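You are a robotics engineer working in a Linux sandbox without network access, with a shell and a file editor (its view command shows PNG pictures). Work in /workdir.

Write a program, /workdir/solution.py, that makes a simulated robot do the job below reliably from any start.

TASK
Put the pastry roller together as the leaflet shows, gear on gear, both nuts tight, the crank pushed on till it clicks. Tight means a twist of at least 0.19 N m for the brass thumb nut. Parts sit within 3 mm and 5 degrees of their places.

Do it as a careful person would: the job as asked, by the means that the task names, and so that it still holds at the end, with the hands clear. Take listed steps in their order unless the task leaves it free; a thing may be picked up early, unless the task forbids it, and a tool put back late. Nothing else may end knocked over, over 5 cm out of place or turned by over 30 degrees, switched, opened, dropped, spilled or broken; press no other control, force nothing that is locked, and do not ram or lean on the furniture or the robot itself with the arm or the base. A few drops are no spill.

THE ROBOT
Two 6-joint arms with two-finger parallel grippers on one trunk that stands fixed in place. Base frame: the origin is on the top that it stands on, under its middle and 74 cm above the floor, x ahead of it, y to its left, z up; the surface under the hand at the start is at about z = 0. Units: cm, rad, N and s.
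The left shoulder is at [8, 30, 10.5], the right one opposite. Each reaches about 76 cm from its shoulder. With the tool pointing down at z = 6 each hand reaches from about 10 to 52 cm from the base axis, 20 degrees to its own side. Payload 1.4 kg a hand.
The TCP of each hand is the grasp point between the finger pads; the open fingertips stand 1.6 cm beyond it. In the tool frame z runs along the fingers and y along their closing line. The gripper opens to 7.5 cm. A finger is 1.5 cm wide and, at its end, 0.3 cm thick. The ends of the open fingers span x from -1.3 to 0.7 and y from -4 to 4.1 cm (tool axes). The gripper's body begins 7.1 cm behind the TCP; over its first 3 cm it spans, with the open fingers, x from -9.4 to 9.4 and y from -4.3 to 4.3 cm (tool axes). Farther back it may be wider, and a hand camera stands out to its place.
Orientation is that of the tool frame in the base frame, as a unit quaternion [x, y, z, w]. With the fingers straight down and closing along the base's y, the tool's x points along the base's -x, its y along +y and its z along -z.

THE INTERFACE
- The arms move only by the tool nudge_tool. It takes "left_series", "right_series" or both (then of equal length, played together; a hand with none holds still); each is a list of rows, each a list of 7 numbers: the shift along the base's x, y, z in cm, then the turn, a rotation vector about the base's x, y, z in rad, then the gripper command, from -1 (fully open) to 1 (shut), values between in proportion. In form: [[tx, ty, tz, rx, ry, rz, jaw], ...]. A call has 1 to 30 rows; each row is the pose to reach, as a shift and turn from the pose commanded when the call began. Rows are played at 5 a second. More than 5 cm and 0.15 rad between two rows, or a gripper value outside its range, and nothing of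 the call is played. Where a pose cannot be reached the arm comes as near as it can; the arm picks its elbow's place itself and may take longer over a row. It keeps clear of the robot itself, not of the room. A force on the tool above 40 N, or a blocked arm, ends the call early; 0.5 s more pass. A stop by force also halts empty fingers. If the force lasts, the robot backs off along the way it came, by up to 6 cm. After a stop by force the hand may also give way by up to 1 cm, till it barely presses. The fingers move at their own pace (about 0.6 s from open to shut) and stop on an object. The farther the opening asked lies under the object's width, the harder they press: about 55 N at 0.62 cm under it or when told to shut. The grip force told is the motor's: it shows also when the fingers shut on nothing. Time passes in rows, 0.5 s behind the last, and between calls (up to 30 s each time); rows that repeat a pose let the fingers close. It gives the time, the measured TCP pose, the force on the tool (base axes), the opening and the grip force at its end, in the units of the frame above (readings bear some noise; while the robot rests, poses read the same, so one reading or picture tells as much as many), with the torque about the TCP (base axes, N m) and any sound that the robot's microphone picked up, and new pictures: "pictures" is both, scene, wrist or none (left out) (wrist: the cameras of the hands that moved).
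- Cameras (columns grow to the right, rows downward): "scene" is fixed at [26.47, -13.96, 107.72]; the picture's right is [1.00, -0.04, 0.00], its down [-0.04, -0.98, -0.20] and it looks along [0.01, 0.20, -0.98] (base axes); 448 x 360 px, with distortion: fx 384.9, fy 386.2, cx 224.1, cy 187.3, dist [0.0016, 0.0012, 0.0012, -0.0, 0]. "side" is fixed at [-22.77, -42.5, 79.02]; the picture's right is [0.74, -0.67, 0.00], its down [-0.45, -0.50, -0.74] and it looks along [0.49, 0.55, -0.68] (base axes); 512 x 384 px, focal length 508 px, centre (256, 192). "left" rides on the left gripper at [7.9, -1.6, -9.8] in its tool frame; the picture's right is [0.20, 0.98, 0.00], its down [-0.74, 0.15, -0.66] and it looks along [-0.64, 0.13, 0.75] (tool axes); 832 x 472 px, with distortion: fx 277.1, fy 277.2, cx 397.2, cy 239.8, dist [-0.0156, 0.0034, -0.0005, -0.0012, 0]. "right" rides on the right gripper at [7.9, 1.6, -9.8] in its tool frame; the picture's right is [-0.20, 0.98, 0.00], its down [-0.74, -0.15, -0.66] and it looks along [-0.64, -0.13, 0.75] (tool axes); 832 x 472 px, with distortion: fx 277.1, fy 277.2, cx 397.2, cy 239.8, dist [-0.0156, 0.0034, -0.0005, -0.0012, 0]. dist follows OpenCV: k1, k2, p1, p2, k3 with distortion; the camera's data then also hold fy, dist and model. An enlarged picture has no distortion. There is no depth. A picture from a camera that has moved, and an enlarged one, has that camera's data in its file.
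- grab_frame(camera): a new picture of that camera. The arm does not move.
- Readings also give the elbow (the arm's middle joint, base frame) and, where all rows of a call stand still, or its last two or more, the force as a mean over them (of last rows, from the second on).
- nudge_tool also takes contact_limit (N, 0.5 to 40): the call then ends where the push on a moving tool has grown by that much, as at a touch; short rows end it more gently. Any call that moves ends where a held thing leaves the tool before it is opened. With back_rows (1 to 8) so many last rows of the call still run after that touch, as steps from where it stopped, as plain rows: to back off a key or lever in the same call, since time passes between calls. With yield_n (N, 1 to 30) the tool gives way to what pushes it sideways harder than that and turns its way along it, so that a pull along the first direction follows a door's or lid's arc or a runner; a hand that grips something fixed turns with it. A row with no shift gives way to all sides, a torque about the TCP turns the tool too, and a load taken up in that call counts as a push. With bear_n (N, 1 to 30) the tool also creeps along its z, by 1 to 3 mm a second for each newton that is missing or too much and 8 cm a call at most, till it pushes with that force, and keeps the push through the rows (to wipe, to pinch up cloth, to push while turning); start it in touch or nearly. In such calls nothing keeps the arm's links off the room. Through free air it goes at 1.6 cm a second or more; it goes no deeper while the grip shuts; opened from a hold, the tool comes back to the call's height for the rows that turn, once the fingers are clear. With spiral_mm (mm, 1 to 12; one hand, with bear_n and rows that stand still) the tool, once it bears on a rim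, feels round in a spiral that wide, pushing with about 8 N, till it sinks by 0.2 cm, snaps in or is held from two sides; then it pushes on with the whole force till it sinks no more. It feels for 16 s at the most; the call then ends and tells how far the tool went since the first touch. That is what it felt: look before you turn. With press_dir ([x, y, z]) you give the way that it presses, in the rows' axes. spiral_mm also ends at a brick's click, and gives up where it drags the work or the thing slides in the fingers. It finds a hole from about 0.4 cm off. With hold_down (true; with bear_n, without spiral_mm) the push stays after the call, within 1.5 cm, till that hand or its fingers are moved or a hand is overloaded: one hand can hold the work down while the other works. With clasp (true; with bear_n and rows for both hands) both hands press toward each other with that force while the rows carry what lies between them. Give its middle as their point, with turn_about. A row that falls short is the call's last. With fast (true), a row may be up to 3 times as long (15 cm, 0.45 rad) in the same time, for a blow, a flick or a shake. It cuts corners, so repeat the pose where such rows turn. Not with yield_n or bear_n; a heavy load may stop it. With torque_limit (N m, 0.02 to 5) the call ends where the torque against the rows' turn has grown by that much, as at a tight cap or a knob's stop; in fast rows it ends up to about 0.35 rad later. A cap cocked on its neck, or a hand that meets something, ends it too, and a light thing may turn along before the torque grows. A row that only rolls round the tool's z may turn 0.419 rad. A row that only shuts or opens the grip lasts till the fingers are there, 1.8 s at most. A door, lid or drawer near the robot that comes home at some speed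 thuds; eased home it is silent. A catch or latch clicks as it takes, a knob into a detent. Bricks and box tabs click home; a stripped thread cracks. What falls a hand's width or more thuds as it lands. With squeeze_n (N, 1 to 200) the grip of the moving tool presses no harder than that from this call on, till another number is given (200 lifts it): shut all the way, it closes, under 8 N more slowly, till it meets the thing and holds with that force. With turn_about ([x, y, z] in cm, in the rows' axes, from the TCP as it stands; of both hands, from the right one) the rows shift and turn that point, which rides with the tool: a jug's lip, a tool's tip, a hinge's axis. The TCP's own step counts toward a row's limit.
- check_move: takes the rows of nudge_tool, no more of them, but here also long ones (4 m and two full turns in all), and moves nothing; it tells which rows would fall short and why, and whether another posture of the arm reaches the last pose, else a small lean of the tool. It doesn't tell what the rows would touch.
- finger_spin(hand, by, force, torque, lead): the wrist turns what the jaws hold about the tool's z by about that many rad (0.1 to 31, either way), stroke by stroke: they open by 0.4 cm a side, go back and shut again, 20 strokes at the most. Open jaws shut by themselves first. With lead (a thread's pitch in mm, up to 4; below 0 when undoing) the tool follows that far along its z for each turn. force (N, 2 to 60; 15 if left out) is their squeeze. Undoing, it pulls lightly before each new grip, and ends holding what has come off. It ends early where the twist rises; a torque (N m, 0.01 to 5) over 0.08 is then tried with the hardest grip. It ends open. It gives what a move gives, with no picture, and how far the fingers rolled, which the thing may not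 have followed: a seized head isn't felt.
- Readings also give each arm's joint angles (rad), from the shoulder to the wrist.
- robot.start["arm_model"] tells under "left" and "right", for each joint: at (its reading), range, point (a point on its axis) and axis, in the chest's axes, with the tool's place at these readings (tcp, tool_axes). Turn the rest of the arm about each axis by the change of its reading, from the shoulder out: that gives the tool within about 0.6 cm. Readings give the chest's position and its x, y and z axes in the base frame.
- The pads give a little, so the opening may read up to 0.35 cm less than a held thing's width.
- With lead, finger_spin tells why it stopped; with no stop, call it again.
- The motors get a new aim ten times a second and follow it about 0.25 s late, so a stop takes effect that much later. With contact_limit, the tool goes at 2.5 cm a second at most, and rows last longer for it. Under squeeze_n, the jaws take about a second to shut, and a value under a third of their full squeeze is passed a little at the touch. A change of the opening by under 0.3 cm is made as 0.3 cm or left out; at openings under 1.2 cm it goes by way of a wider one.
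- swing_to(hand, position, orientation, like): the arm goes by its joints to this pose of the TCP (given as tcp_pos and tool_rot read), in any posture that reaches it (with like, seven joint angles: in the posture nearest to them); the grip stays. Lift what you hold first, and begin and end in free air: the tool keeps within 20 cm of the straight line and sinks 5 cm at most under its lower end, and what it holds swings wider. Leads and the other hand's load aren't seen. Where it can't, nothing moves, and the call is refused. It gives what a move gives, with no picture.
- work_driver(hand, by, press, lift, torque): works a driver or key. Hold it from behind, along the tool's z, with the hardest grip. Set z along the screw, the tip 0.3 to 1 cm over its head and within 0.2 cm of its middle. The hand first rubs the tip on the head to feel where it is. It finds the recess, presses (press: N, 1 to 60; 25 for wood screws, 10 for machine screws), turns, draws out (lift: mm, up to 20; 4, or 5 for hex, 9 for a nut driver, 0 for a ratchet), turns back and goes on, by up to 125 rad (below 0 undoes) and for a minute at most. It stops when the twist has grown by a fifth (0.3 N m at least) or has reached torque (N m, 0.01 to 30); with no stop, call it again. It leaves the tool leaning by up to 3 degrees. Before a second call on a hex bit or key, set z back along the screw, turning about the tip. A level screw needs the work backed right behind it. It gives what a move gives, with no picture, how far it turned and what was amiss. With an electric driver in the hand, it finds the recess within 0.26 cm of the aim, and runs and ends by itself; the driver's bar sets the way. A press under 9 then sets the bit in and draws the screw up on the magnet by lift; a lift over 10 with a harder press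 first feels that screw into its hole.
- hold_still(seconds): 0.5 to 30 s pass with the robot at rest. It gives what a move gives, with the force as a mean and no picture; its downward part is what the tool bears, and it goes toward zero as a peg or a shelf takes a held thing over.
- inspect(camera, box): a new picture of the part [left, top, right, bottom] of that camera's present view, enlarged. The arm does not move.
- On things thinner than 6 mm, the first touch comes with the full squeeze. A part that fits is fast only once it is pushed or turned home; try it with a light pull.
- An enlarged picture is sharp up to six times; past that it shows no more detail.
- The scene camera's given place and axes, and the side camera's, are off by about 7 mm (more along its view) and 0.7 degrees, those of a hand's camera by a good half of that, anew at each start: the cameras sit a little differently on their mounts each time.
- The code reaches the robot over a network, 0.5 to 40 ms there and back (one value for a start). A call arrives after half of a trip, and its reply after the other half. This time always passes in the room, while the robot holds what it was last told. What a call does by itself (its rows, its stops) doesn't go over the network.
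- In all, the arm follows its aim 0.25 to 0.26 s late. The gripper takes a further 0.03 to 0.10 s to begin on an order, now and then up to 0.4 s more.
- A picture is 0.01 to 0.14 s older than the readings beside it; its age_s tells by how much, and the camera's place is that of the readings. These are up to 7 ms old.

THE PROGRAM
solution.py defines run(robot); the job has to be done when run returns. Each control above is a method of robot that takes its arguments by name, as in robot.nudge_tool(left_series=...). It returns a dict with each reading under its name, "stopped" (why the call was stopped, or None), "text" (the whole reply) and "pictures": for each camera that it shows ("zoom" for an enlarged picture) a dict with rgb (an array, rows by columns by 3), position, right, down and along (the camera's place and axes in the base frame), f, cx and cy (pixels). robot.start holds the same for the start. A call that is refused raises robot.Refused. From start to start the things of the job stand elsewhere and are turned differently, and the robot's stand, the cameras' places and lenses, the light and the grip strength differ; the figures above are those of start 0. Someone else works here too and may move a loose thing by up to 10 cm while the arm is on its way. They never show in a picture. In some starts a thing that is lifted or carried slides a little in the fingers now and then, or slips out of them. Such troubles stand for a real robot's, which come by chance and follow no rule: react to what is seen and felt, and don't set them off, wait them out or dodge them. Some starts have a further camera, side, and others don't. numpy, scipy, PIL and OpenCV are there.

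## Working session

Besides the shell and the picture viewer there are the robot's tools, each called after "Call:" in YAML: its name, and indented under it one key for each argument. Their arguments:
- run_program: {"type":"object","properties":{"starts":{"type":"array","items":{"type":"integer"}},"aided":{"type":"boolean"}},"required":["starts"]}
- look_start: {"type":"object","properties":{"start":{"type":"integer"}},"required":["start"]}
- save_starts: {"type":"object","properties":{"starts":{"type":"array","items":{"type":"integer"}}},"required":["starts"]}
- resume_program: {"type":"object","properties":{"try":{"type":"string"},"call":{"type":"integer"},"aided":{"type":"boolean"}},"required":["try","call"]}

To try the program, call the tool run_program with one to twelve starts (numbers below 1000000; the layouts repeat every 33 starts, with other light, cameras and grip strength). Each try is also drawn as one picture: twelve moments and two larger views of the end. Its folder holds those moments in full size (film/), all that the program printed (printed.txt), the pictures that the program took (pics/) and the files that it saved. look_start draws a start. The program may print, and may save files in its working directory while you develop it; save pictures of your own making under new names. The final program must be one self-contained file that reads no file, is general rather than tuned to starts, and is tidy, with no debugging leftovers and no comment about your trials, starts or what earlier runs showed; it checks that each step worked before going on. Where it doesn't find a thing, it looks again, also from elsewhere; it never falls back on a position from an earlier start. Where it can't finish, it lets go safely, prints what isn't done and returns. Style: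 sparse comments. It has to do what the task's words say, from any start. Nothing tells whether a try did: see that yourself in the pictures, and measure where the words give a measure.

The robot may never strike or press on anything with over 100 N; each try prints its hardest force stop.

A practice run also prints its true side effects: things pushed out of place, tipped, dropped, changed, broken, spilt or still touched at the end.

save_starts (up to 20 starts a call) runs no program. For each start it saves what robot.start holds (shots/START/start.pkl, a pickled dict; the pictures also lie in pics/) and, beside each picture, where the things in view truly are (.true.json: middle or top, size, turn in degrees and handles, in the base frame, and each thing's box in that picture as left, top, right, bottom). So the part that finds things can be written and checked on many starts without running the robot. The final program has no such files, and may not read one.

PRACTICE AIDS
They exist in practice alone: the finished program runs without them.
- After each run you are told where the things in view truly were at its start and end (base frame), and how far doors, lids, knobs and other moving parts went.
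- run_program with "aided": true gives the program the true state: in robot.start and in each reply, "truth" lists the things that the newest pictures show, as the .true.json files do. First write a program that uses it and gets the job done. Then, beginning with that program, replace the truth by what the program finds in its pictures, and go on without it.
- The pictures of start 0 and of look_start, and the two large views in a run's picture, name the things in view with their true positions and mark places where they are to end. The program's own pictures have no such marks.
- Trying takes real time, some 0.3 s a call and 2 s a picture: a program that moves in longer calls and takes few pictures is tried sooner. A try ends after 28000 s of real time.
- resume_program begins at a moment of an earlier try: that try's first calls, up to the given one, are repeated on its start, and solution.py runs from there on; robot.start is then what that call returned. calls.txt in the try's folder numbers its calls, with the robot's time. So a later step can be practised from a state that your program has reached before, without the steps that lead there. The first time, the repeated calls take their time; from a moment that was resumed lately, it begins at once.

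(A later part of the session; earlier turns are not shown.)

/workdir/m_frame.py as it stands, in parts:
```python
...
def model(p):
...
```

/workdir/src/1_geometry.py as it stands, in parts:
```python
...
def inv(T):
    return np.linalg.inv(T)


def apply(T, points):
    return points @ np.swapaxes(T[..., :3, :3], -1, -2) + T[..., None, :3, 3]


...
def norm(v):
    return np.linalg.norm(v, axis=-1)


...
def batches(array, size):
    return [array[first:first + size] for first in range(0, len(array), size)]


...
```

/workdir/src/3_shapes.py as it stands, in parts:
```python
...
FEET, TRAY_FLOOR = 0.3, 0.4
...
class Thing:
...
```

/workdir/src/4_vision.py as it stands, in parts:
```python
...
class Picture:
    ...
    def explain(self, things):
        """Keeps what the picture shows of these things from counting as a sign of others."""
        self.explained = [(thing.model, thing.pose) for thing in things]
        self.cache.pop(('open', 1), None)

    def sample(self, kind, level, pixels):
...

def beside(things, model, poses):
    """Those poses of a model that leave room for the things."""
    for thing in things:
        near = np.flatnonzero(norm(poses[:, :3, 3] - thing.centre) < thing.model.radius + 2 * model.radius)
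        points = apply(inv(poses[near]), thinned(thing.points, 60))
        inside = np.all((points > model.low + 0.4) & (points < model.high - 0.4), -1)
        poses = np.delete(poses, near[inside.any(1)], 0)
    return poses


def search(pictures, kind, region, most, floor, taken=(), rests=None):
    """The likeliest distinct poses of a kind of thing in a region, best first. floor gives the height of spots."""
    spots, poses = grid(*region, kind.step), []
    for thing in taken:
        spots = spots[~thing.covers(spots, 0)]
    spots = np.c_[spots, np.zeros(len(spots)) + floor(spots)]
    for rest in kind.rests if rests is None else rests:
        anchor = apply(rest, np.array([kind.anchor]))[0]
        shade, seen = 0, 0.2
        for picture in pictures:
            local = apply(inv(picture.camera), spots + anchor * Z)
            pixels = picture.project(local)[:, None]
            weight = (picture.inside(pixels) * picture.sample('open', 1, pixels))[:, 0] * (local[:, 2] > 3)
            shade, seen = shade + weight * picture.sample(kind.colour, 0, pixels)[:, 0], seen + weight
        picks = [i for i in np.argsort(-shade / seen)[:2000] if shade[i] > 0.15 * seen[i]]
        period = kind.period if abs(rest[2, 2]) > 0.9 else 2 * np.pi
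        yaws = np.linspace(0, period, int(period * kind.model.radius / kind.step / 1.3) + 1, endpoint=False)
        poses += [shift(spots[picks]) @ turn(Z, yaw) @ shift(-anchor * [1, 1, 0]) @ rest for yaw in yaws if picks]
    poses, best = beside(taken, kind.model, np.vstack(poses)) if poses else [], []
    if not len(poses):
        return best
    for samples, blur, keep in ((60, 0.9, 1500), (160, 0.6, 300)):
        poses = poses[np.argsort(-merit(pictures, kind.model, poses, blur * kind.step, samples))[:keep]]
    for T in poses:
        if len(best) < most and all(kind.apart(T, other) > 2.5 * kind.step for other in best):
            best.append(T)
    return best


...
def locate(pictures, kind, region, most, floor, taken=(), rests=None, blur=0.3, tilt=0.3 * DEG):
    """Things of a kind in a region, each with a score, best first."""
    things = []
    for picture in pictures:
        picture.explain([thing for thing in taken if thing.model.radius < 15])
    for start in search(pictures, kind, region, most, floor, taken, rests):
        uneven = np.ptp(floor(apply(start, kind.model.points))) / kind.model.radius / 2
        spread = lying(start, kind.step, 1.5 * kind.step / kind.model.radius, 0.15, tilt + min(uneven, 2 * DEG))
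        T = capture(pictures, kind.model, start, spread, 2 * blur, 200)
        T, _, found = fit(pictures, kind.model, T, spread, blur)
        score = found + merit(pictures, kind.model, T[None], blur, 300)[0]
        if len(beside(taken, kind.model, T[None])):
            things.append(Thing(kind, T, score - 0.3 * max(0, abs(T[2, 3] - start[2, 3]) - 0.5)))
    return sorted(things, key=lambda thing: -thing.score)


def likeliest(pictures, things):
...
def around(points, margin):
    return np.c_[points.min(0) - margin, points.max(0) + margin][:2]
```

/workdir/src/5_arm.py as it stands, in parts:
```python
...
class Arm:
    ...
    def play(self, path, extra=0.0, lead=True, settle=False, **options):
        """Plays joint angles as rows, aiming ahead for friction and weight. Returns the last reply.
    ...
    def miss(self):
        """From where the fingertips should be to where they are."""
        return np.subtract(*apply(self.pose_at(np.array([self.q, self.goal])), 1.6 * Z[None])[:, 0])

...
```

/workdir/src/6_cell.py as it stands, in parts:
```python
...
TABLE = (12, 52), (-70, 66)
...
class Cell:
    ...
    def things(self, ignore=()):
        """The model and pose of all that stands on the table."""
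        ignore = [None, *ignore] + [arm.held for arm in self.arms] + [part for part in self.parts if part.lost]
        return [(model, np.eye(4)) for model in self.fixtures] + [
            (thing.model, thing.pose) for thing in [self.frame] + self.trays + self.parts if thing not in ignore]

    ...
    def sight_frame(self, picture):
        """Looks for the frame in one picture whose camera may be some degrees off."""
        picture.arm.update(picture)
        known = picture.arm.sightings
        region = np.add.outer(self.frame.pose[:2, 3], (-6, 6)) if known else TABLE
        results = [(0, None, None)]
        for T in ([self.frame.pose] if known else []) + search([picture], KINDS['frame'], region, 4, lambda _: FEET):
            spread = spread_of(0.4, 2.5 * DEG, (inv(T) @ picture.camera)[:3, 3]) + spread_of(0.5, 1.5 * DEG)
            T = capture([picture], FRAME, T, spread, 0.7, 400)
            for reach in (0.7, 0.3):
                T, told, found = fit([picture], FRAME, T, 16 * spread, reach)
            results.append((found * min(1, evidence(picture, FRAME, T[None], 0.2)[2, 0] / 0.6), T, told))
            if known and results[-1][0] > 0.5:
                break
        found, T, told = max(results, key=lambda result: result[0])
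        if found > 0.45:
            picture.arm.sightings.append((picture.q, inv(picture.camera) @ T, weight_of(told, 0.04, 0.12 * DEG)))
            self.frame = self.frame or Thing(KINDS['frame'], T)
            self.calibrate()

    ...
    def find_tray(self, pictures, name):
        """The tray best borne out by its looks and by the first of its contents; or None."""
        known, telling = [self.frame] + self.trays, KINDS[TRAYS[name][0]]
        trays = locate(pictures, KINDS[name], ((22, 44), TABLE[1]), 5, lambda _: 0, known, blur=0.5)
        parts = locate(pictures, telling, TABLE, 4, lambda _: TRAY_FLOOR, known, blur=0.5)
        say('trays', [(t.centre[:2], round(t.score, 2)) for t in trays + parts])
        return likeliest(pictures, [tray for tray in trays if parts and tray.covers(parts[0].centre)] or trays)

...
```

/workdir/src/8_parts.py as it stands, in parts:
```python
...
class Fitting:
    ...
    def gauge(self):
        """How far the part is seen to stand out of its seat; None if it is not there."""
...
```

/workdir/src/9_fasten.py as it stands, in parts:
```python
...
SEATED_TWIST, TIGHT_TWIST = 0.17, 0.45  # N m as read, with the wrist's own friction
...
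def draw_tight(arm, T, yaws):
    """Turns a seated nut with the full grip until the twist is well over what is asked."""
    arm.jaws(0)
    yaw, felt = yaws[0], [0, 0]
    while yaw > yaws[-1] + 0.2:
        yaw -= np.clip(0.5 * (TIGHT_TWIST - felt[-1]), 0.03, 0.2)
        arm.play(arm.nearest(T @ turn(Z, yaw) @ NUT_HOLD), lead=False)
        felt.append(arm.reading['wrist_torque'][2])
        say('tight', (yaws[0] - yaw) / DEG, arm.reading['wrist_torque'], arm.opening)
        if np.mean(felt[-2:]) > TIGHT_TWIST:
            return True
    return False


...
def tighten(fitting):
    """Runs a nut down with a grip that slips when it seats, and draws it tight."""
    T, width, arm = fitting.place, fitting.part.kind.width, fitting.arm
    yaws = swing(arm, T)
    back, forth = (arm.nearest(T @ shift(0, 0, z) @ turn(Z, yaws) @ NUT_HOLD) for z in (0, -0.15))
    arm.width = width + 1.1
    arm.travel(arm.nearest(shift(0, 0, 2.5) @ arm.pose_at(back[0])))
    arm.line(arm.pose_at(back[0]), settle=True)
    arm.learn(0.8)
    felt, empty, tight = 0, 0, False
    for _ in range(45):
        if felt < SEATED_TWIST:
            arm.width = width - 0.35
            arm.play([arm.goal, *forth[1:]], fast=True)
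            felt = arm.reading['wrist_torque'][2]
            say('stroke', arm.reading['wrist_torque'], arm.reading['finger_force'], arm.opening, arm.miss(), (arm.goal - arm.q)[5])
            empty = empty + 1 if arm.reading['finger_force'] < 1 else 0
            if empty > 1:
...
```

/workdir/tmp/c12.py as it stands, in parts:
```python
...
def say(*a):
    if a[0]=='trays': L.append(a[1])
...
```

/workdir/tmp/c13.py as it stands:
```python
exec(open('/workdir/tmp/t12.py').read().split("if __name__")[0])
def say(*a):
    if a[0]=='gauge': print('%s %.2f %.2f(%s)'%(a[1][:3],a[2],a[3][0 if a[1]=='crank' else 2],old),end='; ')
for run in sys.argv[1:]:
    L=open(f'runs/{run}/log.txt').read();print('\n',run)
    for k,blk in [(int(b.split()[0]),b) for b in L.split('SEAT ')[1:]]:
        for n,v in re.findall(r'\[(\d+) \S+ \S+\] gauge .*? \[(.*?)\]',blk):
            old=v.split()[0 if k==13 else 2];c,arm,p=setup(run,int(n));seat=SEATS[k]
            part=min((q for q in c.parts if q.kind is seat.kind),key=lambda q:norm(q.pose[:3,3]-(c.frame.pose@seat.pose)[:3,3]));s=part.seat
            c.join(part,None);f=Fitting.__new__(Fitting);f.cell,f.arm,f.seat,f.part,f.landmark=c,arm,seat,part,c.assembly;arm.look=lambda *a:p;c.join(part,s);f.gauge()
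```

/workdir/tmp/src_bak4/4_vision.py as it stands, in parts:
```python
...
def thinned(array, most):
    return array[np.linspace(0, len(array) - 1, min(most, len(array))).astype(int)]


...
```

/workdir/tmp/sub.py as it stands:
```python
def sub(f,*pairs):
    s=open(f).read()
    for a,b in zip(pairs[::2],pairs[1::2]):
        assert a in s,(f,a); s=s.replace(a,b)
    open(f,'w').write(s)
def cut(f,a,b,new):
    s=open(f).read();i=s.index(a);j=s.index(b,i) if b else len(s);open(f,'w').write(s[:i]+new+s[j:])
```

```bash
cd /workdir; grep -v learn runs/035_start134/log.txt | awk '/SEAT 11/,0' | cut -c1-170 | grep -v -E "lowest|see_frame" | head -150
```

```text
[313 816s 1289] saved SEAT 11
[313 816s 1289] FETCH nut left [0.12 0.21 1.87] [-0.12 -0.21 -0.97] [ 0.  0. 15.] False
[315 821s 1293] confirm nut 0.72 1.04 [-0.2  -0.09 -0.26 -0.    0.    0.01]
[317 827s 1299] gripped 2.47 [-0.11  0.03  0.05]
[318 827s 1300] see_held 0.15 0.75 [ 0.12  0.16  0.12  0.03 -0.2   0.  ] 96
[319 829s 1302]   note 6 1.9 ['stopped in row 5 (left hand): the held thing left the tool; the commanded pose is now the measured one'] {'stopped in row 5 (left hand)': '
[319 829s 1302]   ! nudge_tool stopped in row 5 (left hand): the held thing left the tool; the commanded pose is now the measured one []
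[319 829s 1302] PRINT Mishap: the nut slipped from the fingers.
[320 829s 1302]    ALL 
[320 829s 1302] saved mishap
[331 861s 1327] confirm nut 0.56 1.1 [-0.25  0.19 -0.24  0.    0.    0.02]
[331 861s 1329] found nut [(array([37.73, 30.22,  0.99]), array([0., 0., 1.]), 1.71), (array([37.72, 30.22,  0.99]), array([-0., -0.,  1.]), 1.7), (array([37.72, 30.22,  
[337 883s 1348] found nut [(array([37.71, 30.16,  1.06]), array([-0.,  0.,  1.]), 1.78), (array([37.71, 30.16,  1.06]), array([-0.,  0.,  1.]), 1.78), (array([37.71, 30.1
[337 883s 1348] FETCH nut left [-0.21  0.12  1.87] [ 0.21 -0.12 -0.97] [  0.   0. -75.] False
[339 888s 1353] confirm nut 0.68 1.05 [ 0.13  0.04 -0.21 -0.   -0.01 -0.03]
[342 898s 1363] gripped 2.45 [ 0.12 -0.03  0.03]
[343 898s 1364] see_held 0.15 0.71 [-0.01  0.02  0.11 -0.11  0.23 -0.01] 87
[348 908s 1377] see_held 0.09666666666666666 0.7 [-0.01  0.01  0.01  0.06  0.12  0.  ] 86
[350 912s 1384] see_held 0.043333333333333335 0.73 [ 0.   -0.   -0.   -0.07  0.04  0.  ] 89
[353 923s 1395] before [0.   0.08 1.61]
[354 924s 1399] after [-0.14  0.02  0.56] [0.7, -2.9, 1.5]
[358 932s 1426] caught 0.11804265384108031 [-0.25  0.05  0.57 -0.03 -0.04  0.55  0.03 -0.01  0.55]
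[359 933s 1430] on stud [-0.14 -0.01  0.56]
[362 936s 1434] gauge nut 0.67 [-0.08  0.05  0.46 -0.45 -0.81  0.  ] [0.03 0.06 0.06]
[366 948s 1451] stroke [0.01, 0.06, 0.13] 18.7 2.47 [-0.29 -0.11  0.05] 0.004864607912368424
[370 954s 1466] stroke [-0.01, 0.04, 0.09] 15.7 2.49 [-0.25 -0.05  0.02] -0.001610207212750403
[374 962s 1482] stroke [-0.04, 0.05, 0.01] 15.3 2.49 [-0.25 -0.1   0.06] 0.0031792996101269733
[378 969s 1499] stroke [-0.04, 0.07, 0.11] 14.6 2.49 [-0.16 -0.03  0.12] 0.003252993387835801
[382 976s 1515] stroke [-0.26, -0.03, 0.13] 15.3 2.49 [-0.29 -0.09  0.  ] 0.005208762657549659
[386 983s 1530] stroke [-0.05, 0.03, 0.14] 14.0 2.49 [-0.23 -0.06  0.06] 0.0014797480012349595
[390 990s 1546] stroke [0.11, 0.15, 0.05] 15.3 2.49 [-0.26 -0.04  0.06] 0.0045581557684648555
[394 998s 1563] stroke [-0.15, 0.04, 0.08] 15.3 2.49 [-0.15 -0.01  0.04] 0.0013134047706153673
[398 1005s 1580] stroke [-0.14, 0.04, 0.1] 15.1 2.49 [-0.18 -0.06  0.1 ] 0.001941990460158971
[402 1012s 1597] stroke [0.06, 0.06, 0.1] 15.1 2.49 [-0.1   0.01  0.07] 0.0027895027980364695
[406 1019s 1612] stroke [-0.19, -0.07, 0.1] 14.9 2.49 [-0.13 -0.02  0.06] 0.003096793582381352
[410 1026s 1629] stroke [0.04, -0.05, 0.18] 14.3 2.49 [-0.18 -0.03  0.02] 0.015691460462600837
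[413 1030s 1633] gauge nut 0.67 [-0.    0.03 -0.05 -0.98  0.44 -0.  ] [-0.06  0.03  0.02]
[415 1032s 1640] tight 11.459155902616475 [-0.35, -0.16, 0.13] 2.43
[416 1034s 1643] tight 20.626480624709654 [0.09, -0.07, 0.24] 2.43
[417 1034s 1646] tight 26.64253747358332 [-0.4, 0.0, 0.27] 2.43
[418 1035s 1648] tight 31.799157629760725 [-0.34, -0.06, 0.35] 2.43
[419 1036s 1651] tight 34.66394660541483 [-0.02, -0.09, 0.46] 2.43
[420 1036s 1653] tight 36.38281999080731 [0.02, -0.02, 0.47] 2.43
[424 1045s 1662] saved SEAT 12
[424 1045s 1662] FETCH nut left [-0.   -0.24  1.87] [ 0.    0.24 -0.97] [  -0.   -0. -165.] False
[426 1050s 1667] confirm nut 0.68 0.99 [-0.11  0.24 -0.19 -0.01  0.    0.01]
[428 1056s 1671] gripped 2.43 [-0.1   0.01  0.12]
[429 1056s 1672] see_held 0.15 0.71 [-0.01 -0.2   0.01 -0.59  0.06 -0.  ] 88
[434 1069s 1689] see_held 0.09666666666666666 0.71 [-0.   -0.01  0.    0.01  0.02 -0.  ] 88
[436 1073s 1696] see_held 0.043333333333333335 0.71 [-0.   -0.    0.   -0.04  0.   -0.  ] 88
[439 1083s 1709] before [ 0.07 -0.01  1.56]
[440 1085s 1714] after [-0.06 -0.02  0.52] [4.3, -1.6, 2.9]
[444 1092s 1736] caught 0.11232383753792774 [-0.1  -0.02  0.52 -0.1  -0.06  0.48  0.13  0.06  0.47]
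[445 1094s 1739] on stud [-0.03 -0.05  0.48]
[448 1096s 1742] gauge nut 0.72 [ 0.   -0.    0.47 -0.14 -0.08 -0.  ] [-0.07 -0.03 -0.02]
[452 1108s 1759] stroke [-0.04, -0.18, 0.11] 15.0 2.49 [-0.13 -0.06 -0.08] -0.00023911146215382928
[456 1115s 1772] stroke [0.07, -0.05, 0.06] 15.1 2.49 [-0.12 -0.09  0.16] 0.011553357515370122
[460 1122s 1785] stroke [0.11, 0.02, 0.07] 16.0 2.49 [-0.11 -0.09  0.15] 0.010125746616354236
[464 1129s 1797] stroke [-0.03, -0.17, 0.07] 18.8 2.51 [-0.08 -0.02  0.16] 0.002133076107642129
[468 1136s 1809] stroke [-0.02, -0.15, 0.08] 19.1 2.51 [-0.12 -0.07  0.15] 0.01140373080050372
[472 1144s 1823] stroke [0.0, -0.18, 0.05] 19.6 2.51 [-0.1  -0.07  0.1 ] 0.0060501113531876705
[476 1151s 1838] stroke [0.03, 0.11, 0.08] 15.3 2.49 [-0.05  0.06  0.12] 0.004671498315328204
[480 1158s 1853] stroke [-0.1, -0.1, 0.09] 14.6 2.49 [-0.05  0.    0.1 ] 0.002970386986174134
[484 1165s 1867] stroke [0.09, 0.03, 0.08] 15.3 2.49 [-0.14 -0.09  0.07] 0.009229783383875256
[488 1172s 1879] stroke [0.1, 0.05, 0.11] 19.7 2.51 [-0.1  -0.06  0.09] 0.011122471405117906
[492 1179s 1891] stroke [0.09, 0.03, 0.1] 19.4 2.51 [-0.07  0.04  0.1 ] 0.0026793520218137967
[496 1186s 1904] stroke [0.08, 0.06, 0.1] 19.2 2.51 [-0.1  -0.08  0.05] 0.015440685615582872
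[500 1194s 1917] stroke [-0.09, -0.09, 0.13] 20.0 2.49 [-0.14 -0.08  0.05] 0.007241376208579009
[504 1201s 1931] stroke [0.02, -0.06, 0.14] 21.1 2.49 [-0.11 -0.05 -0.05] 0.012357049463585179
[508 1208s 1945] stroke [0.0, -0.06, 0.12] 21.3 2.49 [-0.13 -0.07 -0.03] 0.018880955675494526
[511 1215s 1957]   note 10 3.1 ['stopped in row 10 (left hand): the held thing left the tool; the commanded pose is now the measured one'] {'stopped in row 10 (left hand)
[511 1215s 1957]   ! nudge_tool stopped in row 10 (left hand): the held thing left the tool; the commanded pose is now the measured one []
[511 1215s 1957] stroke [-0.07, -0.02, 0.01] 0.0 2.07 [0. 0. 0.] 0.0
[513 1221s 1966]   note 10 3.0 ['stopped in row 9 (left hand): the held thing left the tool; the commanded pose is now the measured one'] {'stopped in row 9 (left hand)':
[513 1221s 1966]   ! nudge_tool stopped in row 9 (left hand): the held thing left the tool; the commanded pose is now the measured one []
[513 1221s 1966] stroke [-0.06, -0.03, 0.01] 0.1 2.19 [0. 0. 0.] 0.0
[515 1224s 1968] PRINT Mishap: the nut did not get tight.
[516 1224s 1969]    ALL 
[516 1224s 1969] saved mishap
[521 1234s 1979] gauge nut 0.59 [ 0.   -0.01 -0.03 -0.97  0.41  0.  ] [-0.   -0.02 -0.06]
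[525 1247s 1993] stroke [-0.01, -0.06, 0.09] 19.8 2.49 [-0.19 -0.07 -0.08] 0.016475010121160594
[529 1254s 2006] stroke [-0.02, -0.04, 0.11] 20.1 2.49 [-0.16 -0.06  0.02] 0.007187405950157544
[533 1261s 2019] stroke [-0.04, -0.02, 0.16] 20.9 2.47 [-0.14 -0.04  0.01] 0.011085085282084295
[537 1268s 2033] stroke [0.05, -0.09, 0.13] 20.2 2.49 [-0.19 -0.07 -0.  ] 0.01334169158146059
[541 1276s 2045] stroke [0.06, -0.09, 0.14] 19.0 2.49 [-0.15 -0.06  0.02] 0.017439584155787946
[545 1282s 2058] stroke [0.0, -0.04, 0.09] 19.0 2.49 [-0.14 -0.01 -0.02] 0.010027472631631396
[549 1290s 2070] stroke [0.01, -0.07, 0.16] 19.2 2.49 [-0.17 -0.08 -0.01] 0.011479081539765401
[553 1297s 2084] stroke [0.03, -0.15, 0.11] 18.8 2.49 [-0.18 -0.1  -0.04] 0.01160640763514209
[557 1304s 2096] stroke [-0.01, -0.04, 0.1] 19.3 2.49 [-0.15 -0.1  -0.01] 0.018844011682862538
[561 1312s 2109] stroke [0.06, -0.06, 0.11] 18.7 2.49 [-0.17 -0.08  0.04] 0.011309491144505746
[565 1319s 2122] stroke [-0.01, -0.06, 0.13] 18.5 2.51 [-0.17 -0.07 -0.02] 0.01506103092726252
[569 1326s 2135] stroke [0.04, -0.1, 0.13] 19.4 2.51 [-0.17 -0.08 -0.01] 0.010852991253480715
[573 1333s 2149] stroke [-0.01, -0.08, 0.14] 19.4 2.51 [-0.15 -0.07  0.  ] 0.014054121361285032
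[577 1340s 2161] stroke [-0.09, 0.01, 0.1] 20.0 2.51 [-0.15 -0.07 -0.  ] 0.013903728816222038
[581 1348s 2174] stroke [0.04, -0.03, 0.13] 19.2 2.51 [-0.15 -0.03 -0.06] 0.01546148475479403
[585 1355s 2185] stroke [-0.04, -0.03, 0.14] 19.5 2.49 [-0.16 -0.08 -0.01] 0.006772492808754027
[589 1362s 2198] stroke [0.0, -0.1, 0.15] 19.4 2.49 [-0.09 -0.02 -0.01] 0.00939033003170886
[592 1369s 2210]   note 9 3.2 ['stopped in row 9 (left hand): the held thing left the tool; the commanded pose is now the measured one'] {'stopped in row 9 (left hand)': 
[592 1369s 2210]   ! nudge_tool stopped in row 9 (left hand): the held thing left the tool; the commanded pose is now the measured one []
[592 1369s 2210] stroke [-0.03, 0.0, -0.01] 0.1 2.11 [0. 0. 0.] 0.0
[595 1375s 2220] stroke [-0.07, 0.0, 0.14] 18.5 2.49 [0.23 0.77 0.12] 0.014442773637777906
[598 1382s 2230]   note 9 3.0 ['stopped in row 9 (left hand): the held thing left the tool; the commanded pose is now the measured one'] {'stopped in row 9 (left hand)': 
[598 1382s 2230]   ! nudge_tool stopped in row 9 (left hand): the held thing left the tool; the commanded pose is now the measured one []
[598 1382s 2230] stroke [-0.06, -0.03, 0.01] 0.0 2.17 [0. 0. 0.] 0.0
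[600 1387s 2239]   note 9 3.0 ['stopped in row 9 (left hand): the held thing left the tool; the commanded pose is now the measured one'] {'stopped in row 9 (left hand)': 
[600 1387s 2239]   ! nudge_tool stopped in row 9 (left hand): the held thing left the tool; the commanded pose is now the measured one []
[600 1387s 2239] stroke [-0.05, -0.02, 0.0] 0.2 2.13 [0. 0. 0.] 0.0
[602 1390s 2241] PRINT Mishap: the nut did not get tight.
[603 1390s 2242]    ALL 
[603 1390s 2242] saved mishap
[609 1402s 2252] gauge nut 0.22 [ 0.1  -0.07 -1.38  3.06  1.58  0.01] [-0.09 -0.12  0.02]
[611 1410s 2258] gauge nut 0.69 [ 0.08 -0.02 -0.22 -0.13  0.17 -0.  ] [0.15 0.01 0.02]
[615 1422s 2271] stroke [0.04, 0.0, 0.13] 19.2 2.51 [ 0.01 -0.08  0.03] 0.003128929588890328
[619 1429s 2284] stroke [0.04, -0.02, 0.15] 20.0 2.51 [ 0.02 -0.04  0.01] -0.0006494727217154495
[623 1436s 2297] stroke [0.04, 0.0, 0.13] 19.7 2.51 [-0.03 -0.06 -0.01] 0.003917068461812612
[627 1443s 2309] stroke [0.03, 0.01, 0.18] 19.7 2.51 [ 0.02 -0.05  0.01] 0.008914741152239225
[630 1446s 2313] gauge nut 0.62 [ 0.01  0.01 -0.   -0.06  1.54 -0.  ] [ 0.05 -0.04 -0.04]
[632 1449s 2319] tight 11.459155902616464 [0.05, 0.02, 0.42] 2.41
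[633 1450s 2321] tight 13.178029288008934 [-0.15, -0.18, 0.43] 2.41
[634 1450s 2324] tight 14.896902673401405 [-0.09, -0.08, 0.47] 2.43
[635 1451s 2326] tight 16.615776058793877 [-0.15, -0.12, 0.53] 2.43
[639 1460s 2334] saved SEAT 13
[639 1460s 2336] FETCH crank right [4.7 4.4 1. ] [-0.  0. -1.] [0. 0. 0.] (array([39.18,  2.38]), np.float64(-161.75904646921356))
[642 1473s 2345] confirm crank 0.61 0.85 [-0.19  0.03 -0.12  0.   -0.   -0.01]
[646 1486s 2354] gripped 2.09 [ 0.05  0.04 -0.05]
[647 1486s 2354] see_held 0.15 0.57 [ 0.12 -0.    0.01 -0.01 -0.23 -0.03] 170
[647 1486s 2354] see_held 0.6 0.25 [-0.21 -0.16 -0.52 -0.32 -6.36  1.25] 68
[651 1496s 2366] see_held 0.1 0.65 [-0.01  0.   -0.   -0.08  0.02 -0.01] 200
[652 1501s 2371] laid [-0.01 -0.16  0.09]
[654 1504s 2374] FETCH crank left [5.04 4.4  0.94] [-0.34  0.   -0.94] [-15.   0.   0.] False
[658 1518s 2384] confirm crank 0.51 0.8 [ 0.07  0.22 -0.12  0.01  0.   -0.  ]
[660 1524s 2389] gripped 2.09 [ 0.03 -0.01  0.22]
[661 1524s 2389] see_held 0.15 0.54 [-0.08 -0.03 -0.04  0.94 -0.37  0.35] 207
[661 1524s 2389] see_held 0.6 0.54 [-0.08 -0.03 -0.04  0.96 -0.38  0.36] 207
[667 1542s 2412] see_held 0.09666666666666666 0.49 [-0.03  0.04  0.06  0.61  1.52 -0.57] 188
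[667 1542s 2412] see_held 0.3 0.48 [-0.03  0.04  0.09  0.4   1.61 -0.53] 184
[667 1542s 2412] see_held 0.6 0.5 [-0.03  0.04  0.08  0.75  1.9  -0.63] 191
[669 1546s 2418] see_held 0.043333333333333335 0.5 [-0.    0.01  0.01  0.4   0.45 -0.15] 193
[669 1546s 2418] see_held 0.3 0.48 [ 0.    0.03  0.08 -0.06  0.93 -0.07] 184
[669 1546s 2418] see_held 0.6 0.48 [-0.    0.   -0.    0.45  0.38 -0.12] 184
[670 1550s 2422] before [ 1.93 -0.01  0.01]
[671 1552s 2425] after [ 0.78 -0.13  0.06] [3.3, 2.0, 0.4]
[673 1554s 2432] push 4 [-0.18 -0.1   0.09] [-0.2, 1.9, -1.8] 2.09
[674 1555s 2435] push 8 [-0.41 -0.01  0.23] [7.3, 3.3, -2.5] 2.09
[675 1556s 2439] push 12 [-0.62  0.01  0.26] [9.5, 5.7, -1.3] 2.09
[676 1557s 2443]   note 2 1.0 ['heard: snap'] {'heard': 'snap'}
[676 1557s 2443] push 16 [-0.81  0.05  0.28] [10.7, 7.7, -3.6] 2.09
[680 1561s 2454] gauge crank 0.52 [-0.25 -0.06 -0.09  4.53  0.87  1.  ] [-0.    0.07  0.16]
[680 1561s 2454] PRINT The pastry roller is put together.
```

```bash
cd /workdir; cat > tmp/ed.py <<'EOF'
from sub import *
f='../src/4_vision.py'
cut(f,'def beside(','def search(','''def beside(things, model, poses):
    """Those poses of a model that leave room for the things."""
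    free = np.ones(len(poses), bool)
    for thing in things:
        close, points = norm(poses[:, :3, 3] - thing.centre) < thing.model.radius + 2 * model.radius, thing.points
        for near in batches(np.flatnonzero(close & free), 2000):
            local = apply(inv(poses[near]), thinned(points, 60))
            free[near] = ~np.all((local > model.low + 0.4) & (local < model.high - 0.4), -1).any(1)
    return poses[free]


''')
sub(f,'''        self.explained = [(thing.model, thing.pose) for thing in things]
        self.cache.pop(('open', 1), None)
''','''        self.explained, self.cache = [(thing.model, thing.pose) for thing in things], {}
''','''            things.append(Thing(kind, T, score - 0.3 * max(0, abs(T[2, 3] - start[2, 3]) - 0.5)))
''','''            things.append(Thing(kind, T, score - 0.3 * max(0, abs(T[2, 3] - start[2, 3]) - 0.5)))
    for picture in pictures:
        picture.cache.clear()
''')
f='../src/6_cell.py'
sub(f,'''        parts = locate(pictures, telling, TABLE, 4, lambda _: TRAY_FLOOR, known, blur=0.5)
''','''        if not trays:
            return None
        region = around(np.vstack([tray.points for tray in trays]), 0)
        parts = locate(pictures, telling, region, 4, lambda _: TRAY_FLOOR, known, blur=0.5)
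''','''        found, T, told = max(results, key=lambda result: result[0])
''','''        picture.cache.clear()
        found, T, told = max(results, key=lambda result: result[0])
''')
f='../src/9_fasten.py'
cut(f,"    felt, empty, tight = 0, 0, False","        arm.width = width + 1.1\n        arm.play([arm.goal, *back",'''    seated, empty, tight = False, 0, False
    for stroke in range(1, 46):
        if (seated or stroke % 3 == 0) and (fitting.gauge() or 0) < (0.3 if seated else 0.01 * stroke):
            tight = draw_tight(arm, T, yaws)
        else:
            arm.width = width - 0.35
            arm.play([arm.goal, *forth[1:]], fast=True)
            say('stroke', stroke, arm.reading['wrist_torque'], arm.reading['finger_force'], arm.opening, arm.miss(), (arm.goal - arm.q)[5])
        empty = empty + 1 if arm.opening < width - 0.3 else 0
        seated = empty > 0 or arm.reading['wrist_torque'][2] > SEATED_TWIST
        if tight or empty > 1:
            break
''')
sub(f,"    while yaw > yaws[-1] + 0.2:","    while yaw > yaws[-1] + 0.2 and arm.opening > 2:")
EOF
cd tmp; python ed.py; cd ..; sed -n 18,70p src/9_fasten.py; sed -i 's/P=\[p for p in P if not hasattr(p,.skip.)\]/P=[p for p in P if not hasattr(p,"skip")][:11]/' tmp/c12.py; OMP_NUM_THREADS=1 timeout 500 python tmp/c13.py | sed -n '3,6p;16,20p'; cat runs/03[1235]*/log.txt | grep " stroke " | awk '{for(i=1;i<=NF;i++) if($i ~ /\]$/ && i>4){print $(i+1), $(i+2); break}}' | awk '{k=($1<1)?"empty":"held"; c[k" "$2]++} END{for(x in c) print x, c[x]}' | sort | tr '\n' ';'
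```

```text
def draw_tight(arm, T, yaws):
    """Turns a seated nut with the full grip until the twist is well over what is asked."""
    arm.jaws(0)
    yaw, felt = yaws[0], [0, 0]
    while yaw > yaws[-1] + 0.2 and arm.opening > 2:
        yaw -= np.clip(0.5 * (TIGHT_TWIST - felt[-1]), 0.03, 0.2)
        arm.play(arm.nearest(T @ turn(Z, yaw) @ NUT_HOLD), lead=False)
        felt.append(arm.reading['wrist_torque'][2])
        say('tight', (yaws[0] - yaw) / DEG, arm.reading['wrist_torque'], arm.opening)
        if np.mean(felt[-2:]) > TIGHT_TWIST:
            return True
    return False


def set_on_stud(fitting):
    fitting.enter()
    fitting.arm.line(fitting.tool(fitting.seat.release - 0.3), 0.5)
    say('on stud', fitting.offset())
    fitting.leave(1.1, 2.5)


def tighten(fitting):
    """Runs a nut down with a grip that slips when it seats, and draws it tight."""
    T, width, arm = fitting.place, fitting.part.kind.width, fitting.arm
    yaws = swing(arm, T)
    back, forth = (arm.nearest(T @ shift(0, 0, z) @ turn(Z, yaws) @ NUT_HOLD) for z in (0, -0.15))
    arm.width = width + 1.1
    arm.travel(arm.nearest(shift(0, 0, 2.5) @ arm.pose_at(back[0])))
    arm.line(arm.pose_at(back[0]), settle=True)
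    arm.learn(0.8)
    seated, empty, tight = False, 0, False
    for stroke in range(1, 46):
        if (seated or stroke % 3 == 0) and (fitting.gauge() or 0) < (0.3 if seated else 0.01 * stroke):
            tight = draw_tight(arm, T, yaws)
        else:
            arm.width = width - 0.35
            arm.play([arm.goal, *forth[1:]], fast=True)
            say('stroke', stroke, arm.reading['wrist_torque'], arm.reading['finger_force'], arm.opening, arm.miss(), (arm.goal - arm.q)[5])
        empty = empty + 1 if arm.opening < width - 0.3 else 0
        seated = empty > 0 or arm.reading['wrist_torque'][2] > SEATED_TWIST
        if tight or empty > 1:
            break
        arm.width = width + 1.1
        arm.play([arm.goal, *back[np.argmin(norm(back - arm.goal))::-1]], fast=True)
    arm.jaws(width + 1.1)
    arm.line(shift(0, 0, 3) @ arm.tool)
    if not tight:
        raise Failed('the nut did not get tight')


def push_on(fitting):
cell 133/132 MB
calibrated 253/253 MB
over 253/253 MB
[34.534 47.178  0.268] 248/275 MB
nut 250/276 MB
nut 250/276 MB
[ 32.218 -11.062   0.595] 258/310 MB 11.302041053771973
empty 2.07 1;empty 2.08 2;empty 2.11 1;empty 2.13 1;empty 2.17 1;empty 2.19 1;empty 2.21 1;held 2.43 10;held 2.44 19;held 2.45 22;held 2.46 182;held 2.47 148;held 2.48 304;held 2.49 171;held 2.5 211;held 2.51 92;held 2.52 76;held 2.53 4;
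```

```bash
cd /workdir; grep -v learn runs/035_start137/log.txt | awk '/SEAT 1$/,/SEAT 3/' | cut -c1-150 | grep -v -E "see_frame" | head -75; echo; grep -v learn runs/035_start152/log.txt | grep -B5 -A10 "did not close" | cut -c1-200
```

```text
[112 370s 821] saved SEAT 1
[112 370s 821] FETCH bearing right [0.   0.97 2.04] [-0.   -0.34 -0.94] [  0.   0. 180.] False
[114 375s 827] confirm bearing 0.66 0.77 [ 0.14  0.06 -0.05  0.    0.01  0.01]
[116 381s 832] gripped 2.62 [ 0.   -0.04  0.02]
[117 381s 833] see_held 0.15 0.73 [-0.01 -0.22  0.    0.14 -0.07 -0.54] 120
[118 384s 837] lowest [-0.16  0.1   0.36  0.62  0.88  0.9   0.9   0.9   0.9   0.9 ] 0.5385252454213438
[122 392s 848] see_held 0.09666666666666666 0.66 [ 0.02  0.06  0.03 -0.06  0.11  0.13] 135
[122 392s 849] lowest [-0.21  0.05  0.32  0.58  0.84  0.88  0.88  0.88  0.88  0.88] 0.5383228791606169
[124 397s 856] see_held 0.043333333333333335 0.6 [ 0.    0.01  0.01  0.18  0.08 -0.02] 119
[127 409s 869] before [-0.   -0.03  7.28]
[128 411s 872] after [ 0.07 -0.01  6.27] [1.3, 1.0, 0.9]
[128 411s 872] lowest [-0.21  0.05  0.31  0.57  0.83  0.88  0.88  0.88  0.88  0.88] 0.5437309016834786
[128 411s 872] seated 0.5555555555555556
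[129 413s 875] after [0.01 0.01 3.4 ] [2.5, 1.5, 1.6]
[130 415s 878] after [-0.05  0.01  0.37] [0.3, 0.6, 1.3]
[133 419s 882] gauge bearing 0.64 [-0.04 -0.04  0.05 -0.76  1.28  0.33] [ 0.05 -0.01 -0.01]
[133 419s 882] saved SEAT 2
[133 419s 884] FETCH bearing left [0.   0.63 2.1 ] [-0. -0. -1.] [0. 0. 0.] (array([ 16.94, -10.74]), np.float64(-76.01574397145833))
[136 430s 894] confirm bearing 0.62 0.65 [ 0.05  0.   -0.04  0.   -0.   -0.01]
[138 437s 900] gripped 2.62 [-0.1   0.02 -0.09]
[139 437s 901] see_held 0.15 0.69 [-0.02  0.1   0.14  1.06  0.66  0.03] 149
[143 452s 919] see_held 0.1 0.68 [ 0.   -0.   -0.    0.02 -0.08  0.09] 148
[144 457s 925] laid [0.08 0.07 0.23]
[146 460s 928] FETCH bearing right [-0.   -0.97  2.04] [ 0.    0.34 -0.94] [0. 0. 0.] False
[150 476s 942] confirm bearing 0.02 0.13 [ 0.51  0.01  0.    0.    0.   -0.31]
[150 476s 942] PRINT Mishap: the bearing is not where it was.
[151 476s 943]    ALL 
[151 476s 943] saved mishap
[160 505s 971] found bearing [(array([25.33, -7.64,  1.18]), array([-0., -0.,  1.]), 1.22), (array([25.33, -7.64,  1.17]), array([-0.,  0.,  1.]), 1.2
[165 525s 989] found bearing [(array([25.38, -7.63,  0.88]), array([0., 0., 1.]), 1.33), (array([25.38, -7.63,  0.88]), array([0., 0., 1.]), 1.33), (a
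[165 525s 990] FETCH bearing right [0.   0.97 2.04] [-0.   -0.34 -0.94] [  0.   0. 180.] False
[167 535s 998] confirm bearing 0.58 0.82 [-0.08  0.01  0.01 -0.01 -0.   -0.01]
[169 542s 1004] gripped 2.62 [-0.04 -0.03 -0.03]
[170 542s 1005] see_held 0.15 0.62 [0.02 0.06 0.02 0.34 0.15 0.16] 133
[171 544s 1007] lowest [-0.2   0.06  0.32  0.55  0.83  0.88  0.88  0.88  0.88  0.88] 0.5257825663836062
[175 553s 1021] see_held 0.09666666666666666 0.37 [-0.    0.04  0.05 -1.5   0.26 -0.  ] 82
[175 553s 1021] see_held 0.3 0.45 [ 0.    0.31 -0.32 15.67 -0.02  0.11] 94
[175 553s 1021] see_held 0.6 0.58 [-0.04  0.18 -0.64 30.52  0.23 -0.87] 121
[175 553s 1021] lowest [-0.11  0.06  0.25  0.36  0.64  0.72  0.86  0.88  0.88  0.88] 0.534848969865014
[178 563s 1033] see_held 0.043333333333333335 0.65 [-0.02 -0.02  0.    0.01  0.04 -0.91] 129
[181 574s 1046] before [0.02 0.   7.19]
[182 576s 1049] after [0.14 0.34 6.58] [1.7, -1.4, 0.3]
[183 579s 1054] after [0.05 0.39 6.36] [-0.5, 3.4, -3.9]
[183 579s 1055] lowest [-0.15  0.04  0.23  0.36  0.64  0.66  0.85  0.87  0.87  0.87] 0.5337851683200211
[183 579s 1055] seated 0.5555555555555556
[184 581s 1058] after [0.09 0.78 5.7 ] [-4.8, -1.0, 10.5]
[185 585s 1063] after [0.07 0.77 5.59] [-8.3, 0.8, 7.4]
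[186 588s 1069] after [0.1  0.89 5.52] [-5.6, 0.7, 6.5]
[188 594s 1079] lowest [-0.15  0.04  0.23  0.36  0.64  0.66  0.85  0.87  0.87  0.87] 0.5337851683200211
[191 601s 1089] see_held 0.09666666666666666 0.6 [ 0.    0.13  0.09 -0.36 -0.03  0.14] 120
[191 601s 1089] lowest [-0.1   0.05  0.19  0.39  0.57  0.81  0.81  0.87  0.87  0.87] 0.543697393719492
[193 606s 1096] see_held 0.043333333333333335 0.62 [ 0.    0.02  0.   -0.03 -0.03  0.31] 119
[196 617s 1109] before [ 0.03 -0.09  7.28]
[197 619s 1111] after [0.16 0.15 6.47] [1.2, -0.4, 2.0]
[197 619s 1111] lowest [-0.08  0.06  0.22  0.43  0.56  0.84  0.85  0.87  0.87  0.87] 0.5394918319333925
[197 619s 1111] seated 0.5555555555555556
[198 621s 1115] after [0.12 0.79 5.6 ] [-6.5, -1.6, 11.3]
[199 624s 1120] after [0.11 0.81 5.55] [-6.9, 1.1, 6.5]
[200 628s 1126] after [0.15 0.88 5.56] [-5.6, 1.5, 8.7]
[202 634s 1135] lowest [-0.08  0.06  0.22  0.43  0.56  0.84  0.85  0.87  0.87  0.87] 0.5394918319333925
[205 640s 1145] see_held 0.09666666666666666 0.62 [ 0.03  0.22  0.01 -0.14  0.03  0.61] 127
[205 640s 1146] lowest [0.02 0.23 0.34 0.48 0.69 0.84 0.9  0.9  0.9  0.9 ] 0.5419569334911134
[207 645s 1153] see_held 0.043333333333333335 0.64 [-0.02  0.03  0.01  0.04  0.01 -0.32] 127
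[209 653s 1162] before [-0.02 -0.01  7.31]
[210 655s 1165] after [0.23 0.34 6.67] [0.9, -1.3, 0.2]
[211 658s 1170] after [0.04 0.09 6.16] [-2.2, 4.7, -3.9]
[211 658s 1171] lowest [0.02 0.22 0.33 0.49 0.7  0.83 0.88 0.88 0.88 0.88] 0.5434379418417077
[211 658s 1171] seated 0.2777777777777778
[212 660s 1174] after [0.1  0.6  5.47] [-6.6, -4.7, 12.8]
[213 664s 1180] after [0.04 0.61 5.46] [-10.4, -1.7, 8.3]
[214 667s 1185] after [0.08 0.67 5.49] [-6.9, 0.0, 9.4]
[216 673s 1195] PRINT Mishap: the bearing stuck on its way in.
[217 673s 1196]    ALL 
[217 673s 1196] saved mishap
[225 700s 1230] see_held 0.1 0.68 [ 0.    0.01  0.    0.02  0.02 -0.43] 139

[285 784s 1318] gauge pressure block 0.83 [ 0.04  0.   -0.   -0.02  0.3   0.25] [-0.02 -0.09  0.15]
[285 784s 1318] saved SEAT 8
[285 784s 1318] FETCH pressure block right [0.   0.27 2.23] [-0.   -0.17 -0.98] [  0.   0. 180.] False
[287 788s 1322] confirm pressure block 0.75 0.74 [-0.41  0.2  -0.9   0.    0.   -0.  ]
[289 795s 1327] gripped 0.0 [-0.08  0.01  0.09]
[290 796s 1328] PRINT Mishap: the fingers did not close on the pressure block.
[291 796s 1329]    ALL 
[291 796s 1329] saved mishap
[295 807s 1339] see_frame [np.float64(0.53)] [-0.02  0.06 -0.02  0.09 -0.03 -0.1 ]
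[301 828s 1355] confirm nut 0.53 1.05 [ 0.46 -0.53 -1.29 -0.   -0.   -0.  ]
[301 828s 1357] found pressure block [(array([25.43,  1.39,  0.99]), array([-0., -0.,  1.]), 1.29), (array([25.43,  1.4 ,  0.99]), array([-0., -0.,  1.]), 1.28), (array([25.53,  1.34,  0.75]), array([
[305 842s 1372] found pressure block [(array([25.36,  1.57,  1.09]), array([-0., -0.,  1.]), 1.36), (array([25.36,  1.57,  1.09]), array([-0., -0.,  1.]), 1.36), (array([25.36,  1.57,  1.09]), array([
[305 842s 1372] FETCH pressure block right [0.   0.27 2.23] [-0.   -0.17 -0.98] [  0.   0. 180.] False
[308 856s 1384] confirm pressure block 0.72 0.69 [-0.    0.14  0.02  0.01  0.    0.  ]
[312 870s 1394] gripped 2.59 [-0.03  0.02  0.07]
[313 870s 1395] see_held 0.15 0.64 [ 0.01 -0.1  -0.04  0.63 -0.21 -0.51] 84
```

```bash
cd /workdir; cat tmp/vv.py; python tmp/vv.py 620x2 35:137:170 35:137:175 35:137:178 35:137:193
```

```text
exec(open('/workdir/tmp/off2.py').read())
ims=[]
for a in sys.argv[2:]:
    r,s,n=a.split(':');p=shot('/workdir/runs/%03d_start%s/shots/%04d.pkl'%(int(r),s,int(n)));s=p.s
    items=[(KINDS[k].model,T) for k,T in s['things']]
    if s['held']: items.append((KINDS[s['held'][0]].model,s['tool']@s['held'][1]))
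    k=int(sys.argv[1].split('x')[0])/p.size[0];im=None
    for it in items if 'n' not in sys.argv[1] else []:
        p.blockers=[o for o in items if o is not it];im=draw(p,[it],k,im)
    im=draw(p,[],k,im);cv2.putText(im,a,(3,14),0,.5,(255,0,0));ims.append(im)
sheet(ims,int(sys.argv[1].split('x')[1][0]))
```

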